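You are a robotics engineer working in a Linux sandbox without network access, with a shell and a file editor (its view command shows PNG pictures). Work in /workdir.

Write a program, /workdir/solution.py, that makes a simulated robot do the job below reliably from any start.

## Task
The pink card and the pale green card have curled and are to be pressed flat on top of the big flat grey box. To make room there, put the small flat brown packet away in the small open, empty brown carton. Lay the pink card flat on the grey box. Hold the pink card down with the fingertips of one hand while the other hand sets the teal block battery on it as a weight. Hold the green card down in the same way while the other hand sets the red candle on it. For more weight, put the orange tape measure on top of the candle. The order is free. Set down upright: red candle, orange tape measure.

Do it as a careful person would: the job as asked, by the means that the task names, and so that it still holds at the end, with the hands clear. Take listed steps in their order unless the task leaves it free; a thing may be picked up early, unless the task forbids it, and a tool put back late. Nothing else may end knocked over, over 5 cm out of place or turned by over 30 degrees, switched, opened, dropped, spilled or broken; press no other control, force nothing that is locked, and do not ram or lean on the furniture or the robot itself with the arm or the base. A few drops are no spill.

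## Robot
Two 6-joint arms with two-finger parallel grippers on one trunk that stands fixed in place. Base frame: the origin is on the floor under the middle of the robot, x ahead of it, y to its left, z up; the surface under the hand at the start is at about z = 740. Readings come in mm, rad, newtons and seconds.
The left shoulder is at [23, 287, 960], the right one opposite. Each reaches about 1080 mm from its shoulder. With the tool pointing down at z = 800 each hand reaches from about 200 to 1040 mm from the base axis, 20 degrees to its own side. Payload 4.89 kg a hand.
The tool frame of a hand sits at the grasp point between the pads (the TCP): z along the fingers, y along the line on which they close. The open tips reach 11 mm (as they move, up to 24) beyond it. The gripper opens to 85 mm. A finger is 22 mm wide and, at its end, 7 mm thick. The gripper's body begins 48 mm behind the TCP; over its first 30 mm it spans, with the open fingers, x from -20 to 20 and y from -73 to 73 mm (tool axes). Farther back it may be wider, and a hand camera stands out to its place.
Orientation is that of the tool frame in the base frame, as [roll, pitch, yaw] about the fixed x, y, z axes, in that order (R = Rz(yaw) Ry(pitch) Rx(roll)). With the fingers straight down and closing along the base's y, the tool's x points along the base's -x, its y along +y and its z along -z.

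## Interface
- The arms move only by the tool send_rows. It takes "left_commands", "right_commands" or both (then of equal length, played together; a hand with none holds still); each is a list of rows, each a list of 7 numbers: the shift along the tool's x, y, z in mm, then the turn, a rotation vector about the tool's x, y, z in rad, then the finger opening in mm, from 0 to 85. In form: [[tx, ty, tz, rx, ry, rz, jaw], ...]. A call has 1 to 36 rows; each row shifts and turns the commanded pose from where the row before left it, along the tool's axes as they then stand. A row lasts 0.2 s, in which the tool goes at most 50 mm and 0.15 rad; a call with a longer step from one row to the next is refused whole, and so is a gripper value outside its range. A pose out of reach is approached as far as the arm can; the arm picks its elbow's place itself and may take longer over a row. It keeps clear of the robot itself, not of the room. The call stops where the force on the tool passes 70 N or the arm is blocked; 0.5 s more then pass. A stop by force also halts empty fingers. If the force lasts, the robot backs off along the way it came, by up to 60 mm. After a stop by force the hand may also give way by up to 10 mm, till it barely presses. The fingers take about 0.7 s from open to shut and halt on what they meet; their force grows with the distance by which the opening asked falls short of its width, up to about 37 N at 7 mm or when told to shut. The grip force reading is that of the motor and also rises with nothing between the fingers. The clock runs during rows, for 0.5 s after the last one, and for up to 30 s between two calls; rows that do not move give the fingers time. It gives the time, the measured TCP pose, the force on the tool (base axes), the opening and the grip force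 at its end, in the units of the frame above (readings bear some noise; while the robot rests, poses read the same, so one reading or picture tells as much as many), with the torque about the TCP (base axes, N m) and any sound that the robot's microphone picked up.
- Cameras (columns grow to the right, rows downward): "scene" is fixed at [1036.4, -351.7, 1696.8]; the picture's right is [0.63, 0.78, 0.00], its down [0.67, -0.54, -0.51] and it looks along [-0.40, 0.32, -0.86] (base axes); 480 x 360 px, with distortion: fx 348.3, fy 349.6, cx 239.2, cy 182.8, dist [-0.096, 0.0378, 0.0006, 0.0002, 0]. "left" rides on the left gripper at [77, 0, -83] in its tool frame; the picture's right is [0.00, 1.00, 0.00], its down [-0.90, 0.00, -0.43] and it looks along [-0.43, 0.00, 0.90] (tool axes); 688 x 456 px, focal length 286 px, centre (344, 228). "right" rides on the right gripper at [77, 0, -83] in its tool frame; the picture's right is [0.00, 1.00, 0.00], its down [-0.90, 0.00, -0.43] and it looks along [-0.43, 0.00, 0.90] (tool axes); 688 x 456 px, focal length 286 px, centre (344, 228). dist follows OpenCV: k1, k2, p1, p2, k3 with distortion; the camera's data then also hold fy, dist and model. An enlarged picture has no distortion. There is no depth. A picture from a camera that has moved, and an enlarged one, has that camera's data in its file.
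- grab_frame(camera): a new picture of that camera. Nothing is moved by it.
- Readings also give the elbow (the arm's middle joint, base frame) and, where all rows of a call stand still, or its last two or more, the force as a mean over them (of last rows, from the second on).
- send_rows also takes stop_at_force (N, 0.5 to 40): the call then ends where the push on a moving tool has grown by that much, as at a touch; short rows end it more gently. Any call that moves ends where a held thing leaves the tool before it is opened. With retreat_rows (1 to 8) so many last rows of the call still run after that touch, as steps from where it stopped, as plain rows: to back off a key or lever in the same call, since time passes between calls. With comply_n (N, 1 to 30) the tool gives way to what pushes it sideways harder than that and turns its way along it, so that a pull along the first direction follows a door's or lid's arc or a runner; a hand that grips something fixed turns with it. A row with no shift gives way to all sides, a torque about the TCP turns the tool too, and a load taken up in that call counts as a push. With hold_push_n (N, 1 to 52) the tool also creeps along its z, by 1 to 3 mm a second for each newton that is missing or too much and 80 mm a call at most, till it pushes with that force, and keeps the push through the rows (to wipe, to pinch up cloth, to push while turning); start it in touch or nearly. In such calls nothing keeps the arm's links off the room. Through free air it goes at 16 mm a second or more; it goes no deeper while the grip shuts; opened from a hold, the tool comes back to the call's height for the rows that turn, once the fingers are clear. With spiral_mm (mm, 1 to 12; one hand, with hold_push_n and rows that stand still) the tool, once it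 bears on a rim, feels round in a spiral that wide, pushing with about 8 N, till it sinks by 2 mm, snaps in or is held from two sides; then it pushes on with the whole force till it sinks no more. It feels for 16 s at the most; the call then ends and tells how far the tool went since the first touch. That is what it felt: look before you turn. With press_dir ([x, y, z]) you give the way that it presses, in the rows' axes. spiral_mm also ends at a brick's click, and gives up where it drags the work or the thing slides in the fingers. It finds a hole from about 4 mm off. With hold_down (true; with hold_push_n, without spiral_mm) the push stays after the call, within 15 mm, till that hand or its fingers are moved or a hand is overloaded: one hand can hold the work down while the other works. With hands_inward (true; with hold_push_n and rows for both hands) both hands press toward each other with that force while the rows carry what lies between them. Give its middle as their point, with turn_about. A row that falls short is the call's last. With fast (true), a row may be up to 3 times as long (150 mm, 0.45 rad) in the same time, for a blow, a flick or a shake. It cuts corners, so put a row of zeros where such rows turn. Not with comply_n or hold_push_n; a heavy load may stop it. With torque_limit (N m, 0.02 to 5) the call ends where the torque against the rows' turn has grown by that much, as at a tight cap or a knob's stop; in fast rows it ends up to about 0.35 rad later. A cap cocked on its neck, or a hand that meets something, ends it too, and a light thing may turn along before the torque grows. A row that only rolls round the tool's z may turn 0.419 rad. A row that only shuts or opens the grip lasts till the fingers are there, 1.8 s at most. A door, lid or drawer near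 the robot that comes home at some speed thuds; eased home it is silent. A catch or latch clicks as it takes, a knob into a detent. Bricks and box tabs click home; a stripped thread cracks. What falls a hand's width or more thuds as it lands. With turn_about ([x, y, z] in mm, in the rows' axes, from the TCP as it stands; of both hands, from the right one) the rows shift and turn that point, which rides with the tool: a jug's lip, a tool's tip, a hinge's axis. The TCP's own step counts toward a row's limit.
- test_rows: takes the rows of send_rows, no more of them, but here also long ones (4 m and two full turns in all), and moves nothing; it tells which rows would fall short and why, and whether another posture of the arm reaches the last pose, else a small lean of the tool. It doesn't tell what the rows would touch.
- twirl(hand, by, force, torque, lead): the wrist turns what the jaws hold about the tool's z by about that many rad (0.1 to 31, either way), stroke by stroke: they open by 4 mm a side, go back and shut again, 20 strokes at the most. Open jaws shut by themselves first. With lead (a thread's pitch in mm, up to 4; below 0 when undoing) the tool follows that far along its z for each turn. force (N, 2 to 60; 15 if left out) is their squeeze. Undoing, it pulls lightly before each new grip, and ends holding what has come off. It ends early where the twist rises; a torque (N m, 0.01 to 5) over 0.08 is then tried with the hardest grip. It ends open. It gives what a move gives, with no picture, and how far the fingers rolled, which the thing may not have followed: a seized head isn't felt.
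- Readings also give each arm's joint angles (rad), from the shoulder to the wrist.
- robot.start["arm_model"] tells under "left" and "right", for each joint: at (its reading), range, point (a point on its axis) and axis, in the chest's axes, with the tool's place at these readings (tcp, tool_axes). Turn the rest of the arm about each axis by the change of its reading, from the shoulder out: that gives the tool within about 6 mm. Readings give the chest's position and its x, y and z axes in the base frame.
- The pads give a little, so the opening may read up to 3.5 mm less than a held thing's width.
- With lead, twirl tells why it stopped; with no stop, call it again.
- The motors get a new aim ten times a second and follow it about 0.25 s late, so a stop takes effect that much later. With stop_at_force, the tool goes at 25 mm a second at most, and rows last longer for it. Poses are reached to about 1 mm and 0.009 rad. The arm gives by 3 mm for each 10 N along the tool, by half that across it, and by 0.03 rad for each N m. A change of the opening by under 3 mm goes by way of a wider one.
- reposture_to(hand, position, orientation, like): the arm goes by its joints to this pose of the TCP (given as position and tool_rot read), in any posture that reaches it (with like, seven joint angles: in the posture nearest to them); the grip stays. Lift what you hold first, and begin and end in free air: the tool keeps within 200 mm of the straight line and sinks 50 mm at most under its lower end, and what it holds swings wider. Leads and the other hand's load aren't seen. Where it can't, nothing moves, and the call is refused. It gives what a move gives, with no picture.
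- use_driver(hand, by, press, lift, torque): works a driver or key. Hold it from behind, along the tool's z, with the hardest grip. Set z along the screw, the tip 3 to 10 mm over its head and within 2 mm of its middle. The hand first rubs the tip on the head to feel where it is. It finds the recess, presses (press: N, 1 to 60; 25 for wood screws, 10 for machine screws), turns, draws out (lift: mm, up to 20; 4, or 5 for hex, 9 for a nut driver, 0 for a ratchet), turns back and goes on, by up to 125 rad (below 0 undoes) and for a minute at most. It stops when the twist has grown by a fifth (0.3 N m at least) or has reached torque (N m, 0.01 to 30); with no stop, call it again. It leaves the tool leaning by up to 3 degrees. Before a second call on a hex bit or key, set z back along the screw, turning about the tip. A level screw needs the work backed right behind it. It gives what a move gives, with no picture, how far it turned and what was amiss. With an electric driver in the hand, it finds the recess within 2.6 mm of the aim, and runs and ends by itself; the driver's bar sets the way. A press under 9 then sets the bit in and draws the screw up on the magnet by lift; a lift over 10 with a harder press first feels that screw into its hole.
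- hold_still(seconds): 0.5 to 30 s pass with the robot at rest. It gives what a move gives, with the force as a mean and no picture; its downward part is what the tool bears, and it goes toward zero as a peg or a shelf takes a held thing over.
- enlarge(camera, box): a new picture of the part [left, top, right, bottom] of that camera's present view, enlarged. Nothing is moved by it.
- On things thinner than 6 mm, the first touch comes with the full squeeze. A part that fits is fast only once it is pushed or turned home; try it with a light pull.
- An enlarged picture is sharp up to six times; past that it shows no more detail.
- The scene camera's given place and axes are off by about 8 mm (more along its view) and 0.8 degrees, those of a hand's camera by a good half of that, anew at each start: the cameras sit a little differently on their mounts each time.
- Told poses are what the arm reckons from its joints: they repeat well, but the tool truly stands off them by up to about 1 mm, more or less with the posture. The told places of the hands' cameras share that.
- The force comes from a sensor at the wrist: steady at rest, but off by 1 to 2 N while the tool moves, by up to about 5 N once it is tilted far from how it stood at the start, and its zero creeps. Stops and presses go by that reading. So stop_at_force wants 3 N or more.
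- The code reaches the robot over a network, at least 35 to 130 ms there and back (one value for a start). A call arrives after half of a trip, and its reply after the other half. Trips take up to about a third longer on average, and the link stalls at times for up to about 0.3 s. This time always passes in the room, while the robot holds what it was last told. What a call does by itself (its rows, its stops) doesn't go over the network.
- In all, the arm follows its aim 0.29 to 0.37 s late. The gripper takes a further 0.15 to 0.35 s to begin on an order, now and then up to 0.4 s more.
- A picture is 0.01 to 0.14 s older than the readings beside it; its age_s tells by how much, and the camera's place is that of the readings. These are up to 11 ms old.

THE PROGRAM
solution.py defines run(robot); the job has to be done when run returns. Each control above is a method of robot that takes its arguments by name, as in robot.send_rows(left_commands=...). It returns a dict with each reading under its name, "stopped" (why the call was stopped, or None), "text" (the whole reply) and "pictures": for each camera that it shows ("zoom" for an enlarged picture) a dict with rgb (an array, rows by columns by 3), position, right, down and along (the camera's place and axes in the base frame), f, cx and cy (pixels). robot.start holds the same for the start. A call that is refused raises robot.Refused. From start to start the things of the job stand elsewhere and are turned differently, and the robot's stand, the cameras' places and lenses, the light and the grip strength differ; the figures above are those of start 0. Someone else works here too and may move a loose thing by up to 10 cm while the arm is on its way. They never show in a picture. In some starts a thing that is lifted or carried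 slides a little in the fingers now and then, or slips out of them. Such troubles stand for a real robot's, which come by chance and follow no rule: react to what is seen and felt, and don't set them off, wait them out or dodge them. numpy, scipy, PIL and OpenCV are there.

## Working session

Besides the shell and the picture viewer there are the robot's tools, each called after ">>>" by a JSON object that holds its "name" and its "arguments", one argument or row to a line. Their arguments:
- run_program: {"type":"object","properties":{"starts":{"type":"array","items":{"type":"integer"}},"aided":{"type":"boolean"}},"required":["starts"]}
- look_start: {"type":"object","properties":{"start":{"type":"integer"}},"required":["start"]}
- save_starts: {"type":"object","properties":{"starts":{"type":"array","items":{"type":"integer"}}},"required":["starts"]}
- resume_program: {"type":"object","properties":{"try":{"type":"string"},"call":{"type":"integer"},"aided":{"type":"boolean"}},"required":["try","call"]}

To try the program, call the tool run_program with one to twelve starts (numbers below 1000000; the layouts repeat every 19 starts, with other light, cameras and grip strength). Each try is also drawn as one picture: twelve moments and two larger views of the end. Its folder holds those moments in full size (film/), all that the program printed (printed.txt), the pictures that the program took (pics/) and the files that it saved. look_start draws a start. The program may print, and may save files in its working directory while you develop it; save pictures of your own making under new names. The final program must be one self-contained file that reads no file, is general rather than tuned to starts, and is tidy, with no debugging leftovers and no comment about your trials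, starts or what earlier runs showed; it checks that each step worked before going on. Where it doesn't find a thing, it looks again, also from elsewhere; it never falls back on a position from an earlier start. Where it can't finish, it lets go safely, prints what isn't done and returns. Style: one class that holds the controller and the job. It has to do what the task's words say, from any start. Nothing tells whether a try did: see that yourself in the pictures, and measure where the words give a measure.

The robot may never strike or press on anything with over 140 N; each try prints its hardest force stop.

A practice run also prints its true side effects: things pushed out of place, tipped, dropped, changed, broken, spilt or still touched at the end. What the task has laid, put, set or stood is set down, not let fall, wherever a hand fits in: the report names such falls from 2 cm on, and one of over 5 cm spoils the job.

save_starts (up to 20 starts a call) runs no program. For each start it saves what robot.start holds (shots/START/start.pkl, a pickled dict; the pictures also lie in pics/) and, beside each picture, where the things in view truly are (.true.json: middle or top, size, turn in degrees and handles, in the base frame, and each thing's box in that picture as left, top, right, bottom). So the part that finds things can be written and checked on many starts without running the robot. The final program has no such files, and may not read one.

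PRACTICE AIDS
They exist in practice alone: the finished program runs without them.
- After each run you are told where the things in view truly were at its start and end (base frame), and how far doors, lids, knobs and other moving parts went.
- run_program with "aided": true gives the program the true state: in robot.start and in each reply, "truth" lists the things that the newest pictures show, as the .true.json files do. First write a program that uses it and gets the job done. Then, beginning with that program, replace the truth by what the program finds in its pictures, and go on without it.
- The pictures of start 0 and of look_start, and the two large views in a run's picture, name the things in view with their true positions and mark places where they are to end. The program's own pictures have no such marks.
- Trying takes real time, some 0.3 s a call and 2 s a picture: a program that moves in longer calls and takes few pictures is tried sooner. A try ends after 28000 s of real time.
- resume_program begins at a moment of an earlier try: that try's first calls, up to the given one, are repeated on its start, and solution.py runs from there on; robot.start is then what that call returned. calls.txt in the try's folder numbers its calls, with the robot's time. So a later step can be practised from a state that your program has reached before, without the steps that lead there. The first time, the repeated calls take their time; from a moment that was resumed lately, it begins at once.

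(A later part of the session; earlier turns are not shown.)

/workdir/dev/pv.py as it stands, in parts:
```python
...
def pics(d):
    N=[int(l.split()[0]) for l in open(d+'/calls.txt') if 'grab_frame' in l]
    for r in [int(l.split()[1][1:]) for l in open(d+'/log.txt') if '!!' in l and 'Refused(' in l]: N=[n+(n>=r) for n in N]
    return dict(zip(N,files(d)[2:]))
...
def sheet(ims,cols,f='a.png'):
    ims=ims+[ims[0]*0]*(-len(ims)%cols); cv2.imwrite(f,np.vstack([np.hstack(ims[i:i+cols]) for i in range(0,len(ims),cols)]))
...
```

```bash
cd /workdir/dev; cat lg.sh; bash lg.sh 020_start151 1 400 170
```

```text
# usage: lg.sh dir from to   (call numbers)
awk -v a=$2 -v b=$3 '{n=substr($2,2)+0; if(n>=a&&n<=b)print}' /workdir/runs/$1/log.txt | sed -e 's/; the commanded pose.*|/ |/' -e 's/the force on the tool changed by as much as was asked/force/' -e 's/ z\[-\?0.0, -\?0.0, 1.0\]//g' -e 's/\([0-9]\)\.0\([],]\)/\1\2/g' -e 's/^ *[0-9.]* //' -e 's/  */ /g' -e 's/ F\[[^]]*\]//' | grep -v -e '=watch' -e '=settle 0' | cut -c1-${4:-170}
#3 look_round
#33 understand 20v
#33 =understand packet<[671.8, 82.6, 839] y180> pink card<[434.9, -100.6, 856.7] y-0 z[0.05, -0.05, 1]> green card<[599.5, -37.5, 830.5] y-1> battery<[423.8, 365.1, 748.5
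#33 work_on packet . 0
#33 stow_packet
#33 take packet .
#34 =travel right <[620.7, 82.6, 900] y179 z[0.34, -0, -0.94]> gap 85.0 q[0.62 0.63 1.48 2.4 1.77 0.6 ]
#36 =track packet True <[673.1, 81.7, 839] y179> [0.64]
#36 =settle 1.67
#39 =set_jaw 45.00 right <[639.4, 82.1, 854.1] y179 z[0.34, -0, -0.94]> gap 60.0
#40 carry right . .
#41 stop: stopped in row 2 (right hand): the held thing left the tool | []
#42 =set_jaw 60.00 right <[639.5, 82.4, 910.3] y179 z[0.35, -0.01, -0.94]> gap 60.0
#42 !! travel RuntimeError('the packet slipped out of the fingers') 
#42 work_on packet . 1
#42 find packet
#42 make_way right [[ 0.33 0.64 1.12 1.76 1.57 -0.2 ]]
#44 =travel left <[716.3, 56.5, 986.3] y150 z[0, -0, -1]> gap 85.0 q[ 0.33 0.64 1.12 1.76 1.57 -0.2 ]
#45 =track packet True <[670.9, 81.2, 839] y-1> [0.40]
#46 =travel left <[671.8, 73.3, 975.6] y-90 z[0, 0.42, -0.91]> gap 85.0 q[0.46 0.67 1.1 1.57 1.96 2.06]
#47 =track packet True <[671.4, 81.6, 839] y-1> [0.77]
#48 =travel left <[733.3, 189.9, 1034.9] y60 z[-0.36, -0.61, -0.71]> gap 85.0 q[-0.07 0.7 0.95 1.14 0.95 -2.33]
#49 =track packet True <[671.3, 81.8, 839] y-1> [0.79]
#50 =travel right <[507.5, -13.2, 1097.7] y-150 z[0.62, 0.35, -0.71]> gap 85.0 q[ 0.51 0.01 2.06 2.85 1.57 -0.01]
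#51 =track packet True <[671.6, 81.5, 839] y-1> [1.18]
#51 stow_packet
#51 take packet .
#52 =travel right <[620.4, 83.1, 900.2] y179 z[0.34, -0.01, -0.94]> gap 85.0 q[0.62 0.63 1.48 2.4 1.77 0.61]
#54 =track packet True <[672.9, 79.9, 839] y-1> [0.33]
#54 =settle 2.10
#57 =set_jaw 45.00 right <[639.2, 80.8, 854.7] y179 z[0.34, -0, -0.94]> gap 60.0
#58 carry right . .
#59 =travel right <[539.2, -366.3, 958.3] y165 z[-0.54, -0.34, -0.77]> gap 60.0 q[0. 0.41 1.55 1.34 1.92 0.24]
#60 =track_carton <[556, -364, 840] y90>
#63 stop: stopped in row 4 (right hand): force | []
#63 =touch_down 11.22 right <[557, -366.7, 843.7] y165 z[-0.54, -0.34, -0.77]> gap 60.0
#64 =set_jaw 85.00 right <[557, -366.7, 843.7] y165 z[-0.54, -0.34, -0.77]> gap 84.8
#66 =track_carton <[556, -364, 840] y90>
#66 work_on pink card . 0
#66 lay_card
#66 find pink card
#67 =travel right <[543.1, -100.2, 969.1] y180 z[-0.43, -0, -0.9]> gap 84.8 q[0.3 0.46 1.41 1.44 1.45 0.27]
#68 =track pink card True <[437.4, -101.6, 860.1] y-0 z[0.08, -0.07, 0.99]> [0.40]
#69 =travel right <[430, -106.3, 996.6] y-150 z[0.37, 0.21, -0.91]> gap 84.8 q[ 0.4 -0.15 2.28 2.56 1.52 -0.12]
#70 =track pink card True <[435.2, -102.4, 855.3] y-0 z[0.1, -0.04, 0.99]> [0.74]
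#70 take pink card . .
#70 make_way right A
#72 =travel left <[328, -42.1, 867.8] y-120 z[0.86, -0.5, -0.08]> gap 24.3 q[ 1. 0.42 2.32 1.07 -2.04 -1.51]
#73 =travel right <[494.6, -137, 994.8] y-30 z[-0.61, 0.35, -0.7]> gap 84.8 q[ 0.11 0.37 1.54 1.22 1.14 -2.67]
#74 =track pink card True <[440.9, -101.9, 858] y1 z[0.11, 0.02, 0.99]> [0.37]
#74 =track pink card True <[435.7, -101.4, 855.7] y1 z[0.11, -0, 0.99]> [0.86]
#74 =settle 1.12
#77 =set_jaw -15.00 left <[363, -63, 863.7] y-119 z[0.87, -0.49, -0.09]> gap 2.4
#78 carry left . .
#79 =travel left <[601.8, 81.7, 942.6] y-90 z[0.91, -0, -0.41]> gap 2.4 q[ 0.52 0.41 1.76 0.12 -2.04 -1.34]
#80 =travel right <[688.3, -8.2, 1029.6] y-60 z[-0.21, 0.37, -0.91]> gap 84.8 q[ 0.26 0.63 1.05 1.56 1.15 -1.85]
#81 =track green card True <[602, -37.1, 830.5] y-1> [0.40]
#81 =track_box <[669.5, 24.5, 830] y90>
#81 =check_grasp <[682.9, 94.2, 906] y32 z[0.42, 0, 0.91]> [0.22]
#81 =settle 2.61
#84 =set_jaw 20.00 left <[594.3, 71.6, 900.6] y-90 z[0.91, -0, -0.41]> gap 20.0
#87 find pink card
#87 make_way left [[ 0.57 0.72 1. 1.72 1.57 -2.04]]
#90 =travel right <[632.3, 108.9, 977.8] y-30 z[-0, -0, -1]> gap 84.8 q[ 0.57 0.72 1. 1.72 1.57 -2.05]
#91 =track pink card True <[674.1, 76, 831] y29> [0.36]
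#91 work_on battery . 0
#91 weight_card battery
#91 take battery .
#93 =travel left <[422.7, 365.5, 815.5] y97 z[-0.01, 0.01, -1]> gap 50.9 q[-0.22 0.06 2.49 2.54 1.58 -1.67]
#95 =track battery True <[422.7, 365.3, 748.5] y97> [0.97]
#95 =settle 1.10
#98 =set_jaw 11.00 left <[423.2, 365.1, 766.9] y97 z[0, -0, -1]> gap 25.9
#100 =travel right <[631.1, 50.6, 908.9] y-131 z[0.33, 0.38, -0.87]> gap 0.0 q[ 0.44 0.54 1.73 2.76 1.36 -0.36]
#102 =track pink card True <[673.9, 72.6, 831] y29> [0.31]
#102 =settle 3.41
#105 stop: stopped in row 8 (right hand): force | []
#105 =touch_down -0.58 right <[630.5, 47.8, 858] y-131 z[0.33, 0.37, -0.87]> gap 0.0
#106 =hold_down right <[630.6, 47.9, 857.2] y-131 z[0.34, 0.38, -0.86]> gap 0.0
#106 carry left . . A
#107 stop: stopped in row 8 (left hand): the held thing left the tool | []
#108 =set_jaw 26.00 left <[439.2, 348.4, 902] y89 z[0, -0, -1]> gap 25.9
#108 !! travel RuntimeError('the battery slipped out of the fingers') 
#109 work_on battery . 1
#109 find battery
#110 =travel left <[422.5, 315.9, 895.9] y90 z[0, 0, -1]> gap 85.0 q[-0.08 -0.13 2.37 2.24 1.57 -1.66]
#111 =track battery True <[432, 359.4, 753] y148 z[-0.53, -0.85, -0]> [0.38]
#112 =travel left <[432.1, 351, 888.5] y-90 z[-0, 0.42, -0.91]> gap 85.0 q[0.1 0.01 2.33 2.29 2. 1.68]
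#113 =track battery True <[432.5, 359.7, 753] y148 z[-0.53, -0.85, -0]> [1.04]
#113 weight_card battery
#113 take battery .
#114 =travel left <[420.6, 339.9, 813.7] y58 z[0.14, 0.22, -0.97]> gap 70.4 q[ 0. 0.12 2.55 2.81 1.79 -2.14]
#116 =track battery True <[431.8, 360.7, 753] y147 z[-0.54, -0.84, -0]> [0.40]
#116 =settle 1.25
#119 =set_jaw 30.00 left <[425.9, 350.9, 767.2] y57 z[0.14, 0.22, -0.97]> gap 47.2
#120 put_back left
#120 carry left . .
#120 make_way right A
#122 stop: None | ['heard: thud, thud']
#124 =travel left <[564.9, 94.8, 904.7] y-179 z[0.97, -0, -0.26]> gap 46.1 q[ 0.55 0.4 2. 0.52 -2.1 -2.98]
#126 =check_grasp <[579.3, 94.1, 893.8] y-90 z[-0, 0.01, 1]> [0.31]
#129 stop: stopped in row 13 (left hand): force | []
#129 =touch_down -1.21 left <[566, 94.5, 848.2] y179 z[0.97, 0, -0.26]> gap 46.1
#130 =set_jaw 71.10 left <[566, 94.6, 848.3] y-180 z[0.97, 0, -0.26]> gap 71.5
#131 find battery
#132 =travel right <[622.3, 69.6, 984.2] y150 z[-0, -0, -1]> gap 85.0 q[0.54 0.63 1.14 1.76 1.57 1.06]
#133 =track battery True <[581.6, 93.4, 838.4] y-94> [0.65]
#133 make_way left A
#136 =travel right <[581.3, 84.1, 906.6] y-94 z[0.01, 0.13, -0.99]> gap 51.2 q[ 0.55 0.59 1.44 2.12 1.46 -0.96]
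#138 =track battery True <[584.2, 94.9, 838.4] y-93> [0.59]
#138 =settle 3.04
#141 =set_jaw 11.00 right <[584.3, 93, 858.2] y-93 z[0.01, 0.13, -0.99]> gap 25.9
#142 make_way right A
#145 =travel left <[615.6, 51.4, 904.3] y-6 z[0.86, -0.1, -0.5]> gap 0.0 q[ 0.5 0.49 1.69 0.06 -1.91 0.21]
#147 =track pink card True <[672.3, 76.9, 831] y28> [0.25]
#147 =settle 4.50
#150 stop: stopped in row 9 (left hand): force | []
#150 =touch_down -0.20 left <[614.7, 56.4, 853.5] y-6 z[0.86, -0.1, -0.5]> gap 0.0
#151 =hold_down left <[614.8, 56.4, 852.6] y-6 z[0.86, -0.1, -0.49]> gap 0.0
#151 carry right . . A
#152 =travel right <[684.5, 83, 905.4] y14 z[-0.13, -0.03, -0.99]> gap 25.9 q[ 0.5 0.9 0.84 1.61 1.53 -2.88]
#154 =check_grasp <[682.4, 83.8, 885.9] y14> [0.49]
#157 stop: stopped in row 10 (right hand): force | []
#157 =touch_down 1.15 right <[685.1, 81.7, 861.2] y14 z[-0.13, -0.03, -0.99]> gap 25.9
#158 =set_jaw 50.90 right <[684.9, 81.7, 861.3] y14 z[-0.13, -0.03, -0.99]> gap 50.9
#162 =track battery True <[682.9, 83.1, 840.4] y15> [1.12]
#162 =track pink card True <[672.4, 76.1, 831] y29> [0.55]
#162 work_on candle . 0
#162 weight_card candle
#162 take candle .
#162 make_way left A
#166 =travel right <[696.3, 230.1, 857.4] y120 z[-0.19, 0.33, -0.93]> gap 84.8 q[0.55 1.16 0.54 1.71 1.18 1.59]
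#168 =track candle True <[679.7, 256.9, 775] y0> [0.80]
#171 =set_jaw 45.00 right <[680.5, 254.4, 786.1] y120 z[-0.19, 0.33, -0.92]> gap 59.5
#172 make_way right A
#174 =travel left <[550.7, -36.4, 908.9] y144 z[0.41, -0.3, -0.87]> gap 0.0 q[ 0.53 0.42 1.95 2.89 1.52 -0.08]
#176 =track green card True <[598.2, -38.2, 830.5] y-1> [0.50]
#176 =settle 4.05
#179 stop: stopped in row 10 (left hand): force | []
#179 =touch_down -1.88 left <[548.9, -35.8, 855.7] y144 z[0.41, -0.29, -0.87]> gap 0.0
#180 =hold_down left <[549, -35.8, 855.4] y144 z[0.4, -0.29, -0.87]> gap 0.0
#180 carry right . . A
#181 =travel right <[611.2, -40.6, 921.4] y134 z[-0.26, 0.28, -0.92]> gap 59.2 q[0.27 0.55 1.45 1.8 1.22 1.04]
#183 =check_grasp <[608.9, -39.4, 910.3] y14> [0.17]
#186 stop: stopped in row 8 (right hand): force | []
#186 =touch_down 5.40 right <[612.6, -39.4, 882.5] y134 z[-0.27, 0.28, -0.92]> gap 59.2
#187 =set_jaw 84.20 right <[612.5, -39.2, 882.6] y134 z[-0.28, 0.28, -0.92]> gap 84.5
#191 =track candle True <[607.6, -38.2, 865.9] y14 z[-0.01, -0.01, 1]> [0.51]
#191 =track green card True <[678.3, -69.8, 830.5] y-2> [0.23]
#191 !! weight_card RuntimeError('the green card was not under the fingertips') 
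#191 work_on candle . 1
#191 find candle
#192 =travel right <[650.6, -62.9, 1012.8] y150 z[-0, -0, -1]> gap 84.5 q[0.35 0.47 1.31 1.78 1.57 0.88]
#193 =track candle True <[607.7, -38.5, 865.9] y14 z[-0.01, -0.01, 1]> [0.40]
#194 =travel right <[611.9, -46.3, 1002.4] y-60 z[-0.21, 0.37, -0.91]> gap 84.5 q[ 0.24 0.43 1.42 1.72 1.15 -1.89]
#195 =track candle True <[609, -38.1, 865.9] y14 z[-0.01, -0.01, 1]> [0.52]
#196 =travel left <[500.9, 25.3, 1061] y150 z[0.61, -0.36, -0.71]> gap 85.0 q[ 0.49 0.03 2.15 2.96 1.54 -0.02]
#197 =track candle True <[608.1, -38.4, 865] y0> [0.79]
#198 =travel left <[702.3, 124.8, 1124.9] y60 z[-0.35, -0.61, -0.71]> gap 85.0 q[ 0.02 0.63 0.85 1.03 0.91 -2.23]
#199 =track candle True <[608, -38.2, 865] y0> [1.16]
#199 weight_card candle
#199 take candle .
#200 =travel right <[607.8, -38, 953.6] y-50 z[-0, 0, -1]> gap 84.5 q[ 0.41 0.46 1.49 1.95 1.57 -1.86]
#202 =track candle True <[610.2, -36.1, 865] y0> [0.70]
#202 =settle 3.06
#205 =set_jaw 45.00 right <[610.7, -36, 876] y-50 z[0.01, -0, -1]> gap 59.5
#206 make_way right A
#208 =travel left <[730.3, -66.7, 906.3] y48 z[-0.44, -0.47, -0.76]> gap 0.0 q[ 0.29 1.04 0.65 1.34 0.95 -2.14]
#210 =track green card True <[677.9, -66.6, 830.5] y-2> [0.54]
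#210 =settle 3.24
#213 stop: stopped in row 9 (left hand): force | []
#213 =touch_down -0.82 left <[730.1, -62.5, 855.9] y48 z[-0.43, -0.47, -0.77]> gap 0.0
#214 =hold_down left <[730.2, -62.4, 855.4] y48 z[-0.43, -0.48, -0.77]> gap 0.0
#214 carry right . . A
#215 =travel right <[665.7, -67, 921.6] y-157 z[-0.01, -0, -1]> gap 59.2 q[ 0.34 0.57 1.4 1.96 1.57 -0.07]
#217 =check_grasp <[666, -68.4, 910.5] y-107> [0.14]
#220 stop: stopped in row 10 (right hand): force | []
#220 =touch_down 2.56 right <[665.1, -65, 879.7] y-157 z[-0, -0.01, -1]> gap 59.2
#221 =set_jaw 84.20 right <[665, -64.9, 879.8] y-157 z[-0, -0.01, -1]> gap 84.5
#225 =track candle True <[664.6, -66.5, 865.9] y-107> [0.42]
#225 =track green card True <[678.8, -68.1, 830.5] y-1> [0.44]
#225 work_on tape measure . 0
#225 top_candle
#225 take tape measure .
#226 =travel right <[703, -231.8, 860.7] y-99 z[0, -0, -1]> gap 84.5 q[ 0.08 0.57 1.59 2.16 1.57 -1.33]
#228 =track tape measure True <[705.7, -231.7, 774] y-9> [0.33]
#228 =settle 2.16
#231 =set_jaw 45.00 right <[706.4, -231.9, 783.9] y-99 z[0, -0, -1]> gap 60.0
#232 carry right . .
#232 make_way left A
#234 =travel right <[665.7, -66.9, 989.7] y-92 z[0, -0, -1]> gap 60.0 q[ 0.34 0.51 1.31 1.83 1.57 -1.2 ]
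#235 =travel left <[734.1, 54.1, 984.8] y-120 z[-0.36, -0.61, -0.71]> gap 85.0 q[0.11 0.79 0.96 1.36 0.87 1.01]
#237 =check_grasp <[666.6, -66.7, 979.9] y-2> [0.31]
#237 =track candle True <[665.2, -65, 865.9] y-107> [0.48]
#237 =settle 1.67
#240 stop: stopped in row 11 (right hand): force | []
#240 =touch_down 0.44 right <[664, -64.8, 944.9] y-92 z[0, -0, -1]> gap 60.0
#241 =set_jaw 85.00 right <[664, -64.8, 945] y-92 z[0, -0, -1]> gap 85.0
#244 =track tape measure True <[665.2, -65.3, 934.8] y-2> [0.54]
#244 inspect
#244 make_way left
#245 make_way right
#247 =travel left <[694.6, 68.9, 1045.9] y-120 z[-0, 0, -1]> gap 85.0 q[0.32 0.55 1.11 1.66 1.57 1.37]
#249 =track green card True <[678.7, -67.5, 830.5] y-2> [0.49]
#249 =track pink card True <[671.4, 74, 831] y29> [0.39]
#249 =track battery True <[683.7, 82.4, 840.4] y13> [0.62]
#249 =track candle True <[664.5, -65.8, 865.9] y-107> [0.37]
#249 =track tape measure True <[664.9, -69.5, 934.8] y17> [0.24]
#249 make_way left
#250 make_way right
#251 end cpu 122.312594098
```

View /workdir/runs/020_start151/film.png

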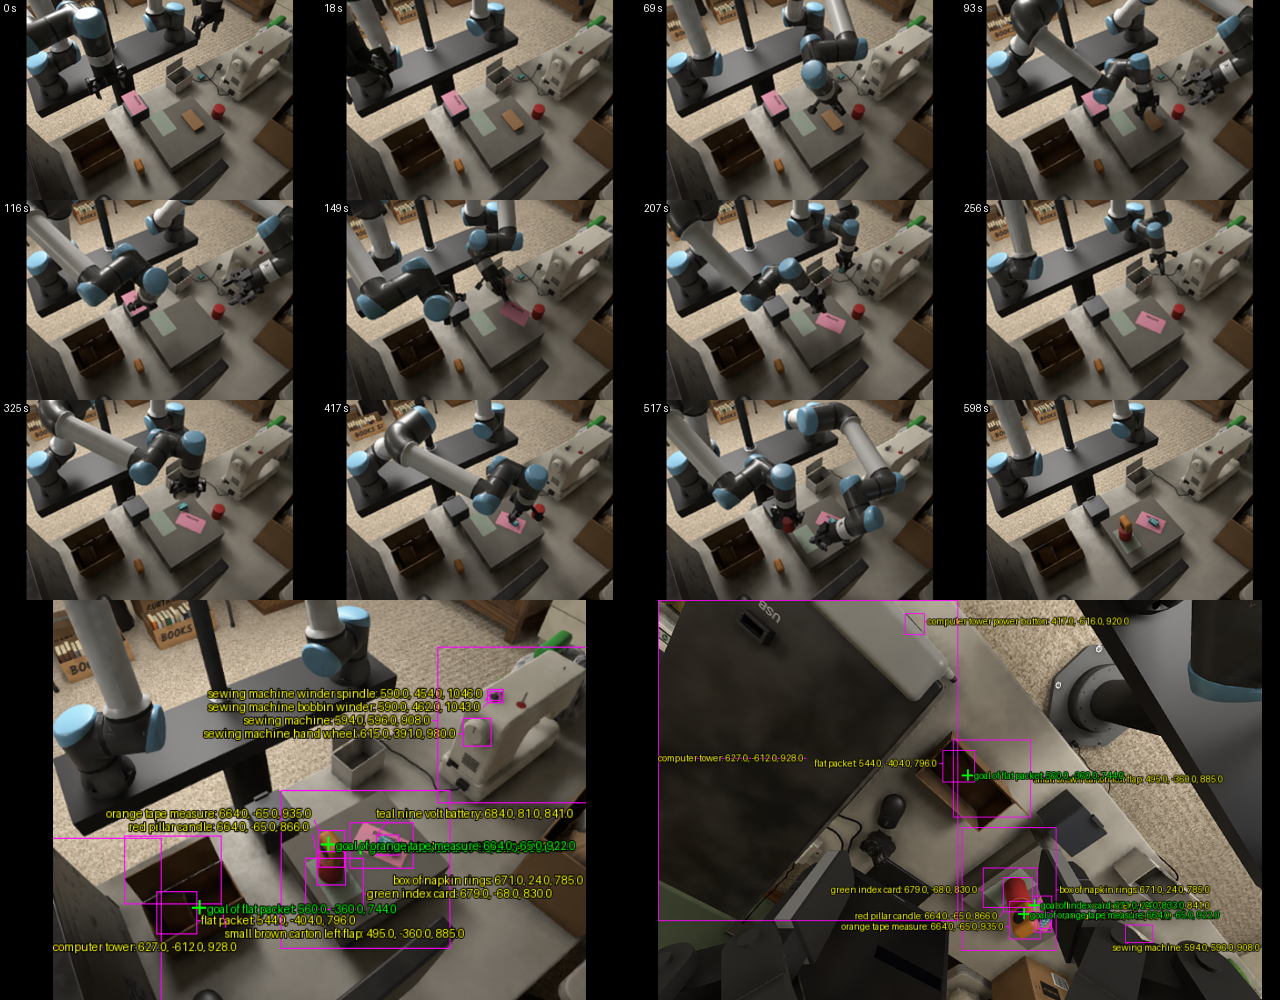

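```bash
cd /workdir/runs/020_start151; ls pics | tr '\n' ' '; grep -n -i -e heard texts.txt | cut -c1-200; sed -n 104,126p calls.txt | cut -c1-200
```

```text
000_left.json 000_left.png 000_right.json 000_right.png 000_scene.json 000_scene.png 002_left.json 002_left.png 003_right.json 003_right.png 005_left.json 005_left.png 006_right.json 006_right.png 009_left.json 009_left.png 010_right.json 010_right.png 012_left.json 012_left.png 013_right.json 013_right.png 015_left.json 015_left.png 016_right.json 016_right.png 019_left.json 019_left.png 020_right.json 020_right.png 022_left.json 022_left.png 023_right.json 023_right.png 025_left.json 025_left.png 026_right.json 026_right.png 029_left.json 029_left.png 030_right.json 030_right.png 032_left.json 032_left.png 033_right.json 033_right.png 035_left.json 035_left.png 036_right.json 036_right.png 039_left.json 039_left.png 040_right.json 040_right.png 051_left.json 051_left.png 054_left.json 054_left.png 057_left.json 057_left.png 059_right.json 059_right.png 062_left.json 062_left.png 063_right.json 063_right.png 071_right.json 071_right.png 078_right.json 078_right.png 081_right.json 081_right.png 083_right.json 083_right.png 089_right.json 089_right.png 097_right.json 097_right.png 109_right.json 109_right.png 113_left.json 113_left.png 114_right.json 114_right.png 121_left.json 121_left.png 122_right.json 122_right.png 132_left.json 132_left.png 134_left.json 134_left.png 137_left.json 137_left.png 138_right.json 138_right.png 149_left.json 149_left.png 150_right.json 150_right.png 158_right.json 158_right.png 163_left.json 163_left.png 164_right.json 164_right.png 173_left.json 173_left.png 174_right.json 174_right.png 181_left.json 181_left.png 182_right.json 182_right.png 189_left.json 189_left.png 190_right.json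 190_right.png 196_left.json 196_left.png 197_right.json 197_right.png 205_left.json 205_left.png 206_right.json 206_right.png 213_left.json 213_left.png 214_right.json 214_right.png 221_left.json 221_left.png 222_right.json 222_right.png 224_right.json 224_right.png 226_right.json 226_right.png 228_left.json 228_left.png 231_left.json 231_left.png 233_left.json 233_left.png 234_right.json 234_right.png 241_left.json 241_left.png 242_right.json 242_right.png 249_left.json 249_left.png 250_right.json 250_right.png 257_left.json 257_left.png 258_right.json 258_right.png 261_left.json 261_left.png 262_right.json 262_right.png 270_left.json 270_left.png 271_right.json 271_right.png 278_left.json 278_left.png 279_right.json 279_right.png 283_left.json 283_left.png 284_right.json 284_right.png 77:122 send_rows {} time: 264.6 left_position: [343.3, 40.3, 1069.2] left_tool_rot: [2.628, 0.982, 0.541] left_force: [0.2, 1.4, -0.5] left_moment: [-0.05, 0.0, 0.12] left_finger_gap: 46.1 left_finger
104 210.9 s send_rows
105 213.1 s send_rows
106 215.0 s send_rows
107 217.6 s send_rows
108 219.0 s send_rows
109 220.3 s send_rows
110 222.1 s send_rows
111 222.2 s grab_frame
112 228.7 s send_rows
113 228.8 s grab_frame
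114 239.3 s send_rows
115 239.4 s grab_frame
116 239.5 s grab_frame
117 240.6 s send_rows
118 243.4 s send_rows
119 249.1 s send_rows
120 250.9 s send_rows
121 256.0 s send_rows
122 264.6 s send_rows
123 272.8 s send_rows
124 275.5 s send_rows
125 275.6 s grab_frame
126 275.7 s grab_frame
```

```bash
cd /workdir/runs/020_start151; python3 -c "
from PIL import Image
import glob
fs=['097_right','113_left','121_left','132_left','134_left','137_left']
" ; grep -n grab_frame calls.txt | sed -n 50,75p | tr '\n' ';'; cat ../../dev/pv.py | head -80
```

```text
138:138 333.9 s grab_frame;146:146 357.2 s grab_frame;147:147 357.3 s grab_frame;153:153 373.1 s grab_frame;154:154 373.2 s grab_frame;161:161 383.6 s grab_frame;162:162 383.7 s grab_frame;167:167 432.0 s grab_frame;168:168 432.1 s grab_frame;175:175 452.6 s grab_frame;176:176 452.6 s grab_frame;182:182 465.0 s grab_frame;183:183 465.1 s grab_frame;190:190 475.3 s grab_frame;191:191 475.4 s grab_frame;193:193 477.6 s grab_frame;195:195 483.5 s grab_frame;197:197 485.8 s grab_frame;199:199 491.4 s grab_frame;201:201 503.3 s grab_frame;202:202 503.4 s grab_frame;209:209 516.9 s grab_frame;210:210 517.0 s grab_frame;216:216 532.9 s grab_frame;217:217 533.0 s grab_frame;224:224 543.8 s grab_frame;from st import *
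import re
def pics(d):
    N=[int(l.split()[0]) for l in open(d+'/calls.txt') if 'grab_frame' in l]
    for r in [int(l.split()[1][1:]) for l in open(d+'/log.txt') if '!!' in l and 'Refused(' in l]: N=[n+(n>=r) for n in N]
    return dict(zip(N,files(d)[2:]))
def view_at(c,d,n):
    """view of call n with the arms as they stood"""
    last=None
    for l in open(d+'/texts.txt'):
        if int(l.split()[0])<n and 'left_position' in l: last=l
    for h in SIDE:
        for k in ('position','tool_rot','joint angles'): c.reading[h+'_'+k]=json.loads(re.search(h+'_'+k+r': (\[[^]]*\])',last)[1])
        c.reading[h+'_finger_gap']=float(re.search(h+r'_finger_gap: ([-\d.]+)',last)[1])
    f=pics(d)[n]; return c.as_view(f.split('_')[-1],load(f))
def draw(c,v,name,poses,size=260,zoom=1.5):
    im=v['rgb'][:,:,::-1].copy(); im=np.clip(im*1.3,0,255).astype(np.uint8); im[v['free']==0]=im[v['free']==0]//2+(60,0,0)
    im=cv2.resize(im,None,fx=zoom,fy=zoom)
    for b in c.blobs(v,name): cv2.polylines(im,[((b+.5)*zoom).astype(np.int32)],True,(255,255,0),1)
    for p,col in zip(poses,((0,255,0),(255,0,255),(255,255,255))):
        cv2.polylines(im,[cv2.convexHull(((c.project(v,place(p,corners(name)))[0]+.5)*zoom).astype(np.int32))],True,col,1)
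    m=c.project(v,poses[0][:3,3])[0]*zoom; im=cv2.copyMakeBorder(im,400,400,400,400,0); x,y=np.clip((m+400-size/2).astype(int),0,np.array(im.shape[1::-1])-size)
    return im[y:y+size,x:x+size]
def sheet(ims,cols,f='a.png'):
    ims=ims+[ims[0]*0]*(-len(ims)%cols); cv2.imwrite(f,np.vstack([np.hstack(ims[i:i+cols]) for i in range(0,len(ims),cols)]))
def P(x,y,z,yaw): return shift(x,y,z)@turn(2,deg(yaw))
if __name__=='__main__':
    ims=[]
    for s,n,name,p in [(30,45,'packet',P(863,193,839,-94)),(30,44,'packet',P(863,193,839,-94)),(30,51,'packet',P(863,193,839,-94)),(31,144,'tape measure',P(566,-199,774,-72)),(31,150,'tape measure',P(566,-199,774,-72)),(33,137,'tape measure',P(705,-577,774,75)),(35,210,'tape measure',P(692,147,990,72)),(35,211,'tape measure',P(692,147,990,72))]:
        d='../runs/008_start%d'%s; c=restore(d); ims.append(draw(c,view_at(c,d,n),name,[p],330))
    sheet(ims,4)
```

```bash
cd /workdir/dev; export OMP_NUM_THREADS=1; python3 - <<'E'
from pv import *
d='../runs/020_start151'
p=pics(d)
ims=[]
for n in (94,111,113,115):
    print(n,p.get(n))
    im=cv2.imread(p[n]+'.png' if not p[n].endswith('.png') else p[n]); ims.append(np.clip(im*1.3,0,255).astype(np.uint8))
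sheet(ims,2)
E
sed -n '/^11[7-9] /p;/^12[0-3] /p' ../runs/020_start151/texts.txt | cut -c1-420
```

```text
94 ../runs/020_start151/pics/113_left
111 ../runs/020_start151/pics/132_left
113 ../runs/020_start151/pics/134_left
115 ../runs/020_start151/pics/137_left
117 send_rows {} time: 240.6 left_position: [419.6, 341.0, 813.7] left_tool_rot: [3.14, -0.262, 1.002] left_force: [0.4, -0.4, -1.0] left_moment: [0.05, 0.01, 0.02] left_finger_gap: 70.4 left_finger_force: 0.1 left_joint angles: [-0.007, 0.112, 0.0, 2.557, 2.815, 1.789, -2.162] left_elbow: [108.1, 413.1, 1381.9] right_position: [630.5, 48.2, 876.6] right_tool_rot: [-3.14, 0.52, -2.294] right_force: [-0.7, -0.2, -0.3]
118 send_rows {'stop_at_force': 7} time: 243.4 left_position: [426.0, 351.0, 766.9] left_tool_rot: [-3.142, -0.262, 1.002] left_force: [0.3, 0.0, -0.1] left_moment: [-0.02, 0.04, 0.0] left_finger_gap: 70.4 left_finger_force: 0.1 left_joint angles: [-0.038, 0.309, 0.0, 2.576, 3.039, 1.785, -2.194] left_elbow: [189.2, 418.0, 1365.1] right_position: [630.5, 48.3, 876.5] right_tool_rot: [-3.14, 0.52, -2.294] right_force:
119 send_rows {} time: 249.1 left_position: [425.9, 350.9, 767.2] left_tool_rot: [-3.142, -0.264, 1.002] left_force: [0.0, 0.1, 0.5] left_mean force: [0.3, -0.01, 0.58] left_moment: [0.0, 0.01, 0.01] left_finger_gap: 47.2 left_finger_force: 30.2 left_joint angles: [-0.037, 0.307, 0.0, 2.576, 3.035, 1.785, -2.192] left_elbow: [189.2, 418.0, 1365.1] right_position: [630.5, 48.3, 876.5] right_tool_rot: [-3.14, 0.52, -2.
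120 send_rows {} time: 250.9 left_position: [425.9, 352.2, 821.8] left_tool_rot: [-3.142, -0.262, 1.002] left_force: [0.6, 0.4, -1.6] left_moment: [-0.01, 0.09, 0.04] left_finger_gap: 47.2 left_finger_force: 31.0 left_joint angles: [-0.04, 0.091, 0.0, 2.546, 2.789, 1.785, -2.196] left_elbow: [99.0, 414.9, 1382.9] right_position: [630.5, 48.3, 876.5] right_tool_rot: [-3.14, 0.52, -2.294] right_force: [-0.9, 0.1, 0.2] 
121 send_rows {} time: 256.0 left_position: [425.9, 352.2, 821.7] left_tool_rot: [-3.142, -0.262, 1.002] left_force: [0.0, 0.1, -1.4] left_moment: [-0.01, 0.02, 0.0] left_finger_gap: 47.2 left_finger_force: 31.4 left_joint angles: [-0.04, 0.091, 0.0, 2.546, 2.791, 1.785, -2.197] left_elbow: [99.0, 414.9, 1382.9] right_position: [382.2, -472.1, 1259.5] right_tool_rot: [3.138, 0.004, -3.14] right_force: [0.0, 0.3, -0.2
122 send_rows {} time: 264.6 left_position: [343.3, 40.3, 1069.2] left_tool_rot: [2.628, 0.982, 0.541] left_force: [0.2, 1.4, -0.5] left_moment: [-0.05, 0.0, 0.12] left_finger_gap: 46.1 left_finger_force: 30.8 left_joint angles: [0.14, -0.133, 0.0, 2.091, 1.475, 0.579, -2.447] left_elbow: [3.0, 420.8, 1381.0] right_position: [382.2, -472.1, 1259.3] right_tool_rot: [3.138, 0.0, -3.14] right_force: [0.2, 0.1, -0.3] rig
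123 send_rows {} time: 272.8 left_position: [580.7, 6.9, 992.2] left_tool_rot: [-1.73, 1.313, -2.182] left_force: [0.8, -0.4, -3.3] left_moment: [-0.15, -0.35, 0.03] left_finger_gap: 46.1 left_finger_force: 31.2 left_joint angles: [0.475, 0.297, 0.0, 2.014, 0.7, -1.588, -2.885] left_elbow: [168.0, 357.0, 1366.0] right_position: [382.2, -472.2, 1259.3] right_tool_rot: [3.138, 0.0, -3.14] right_force: [0.1, 0.5, 0.2] r
```

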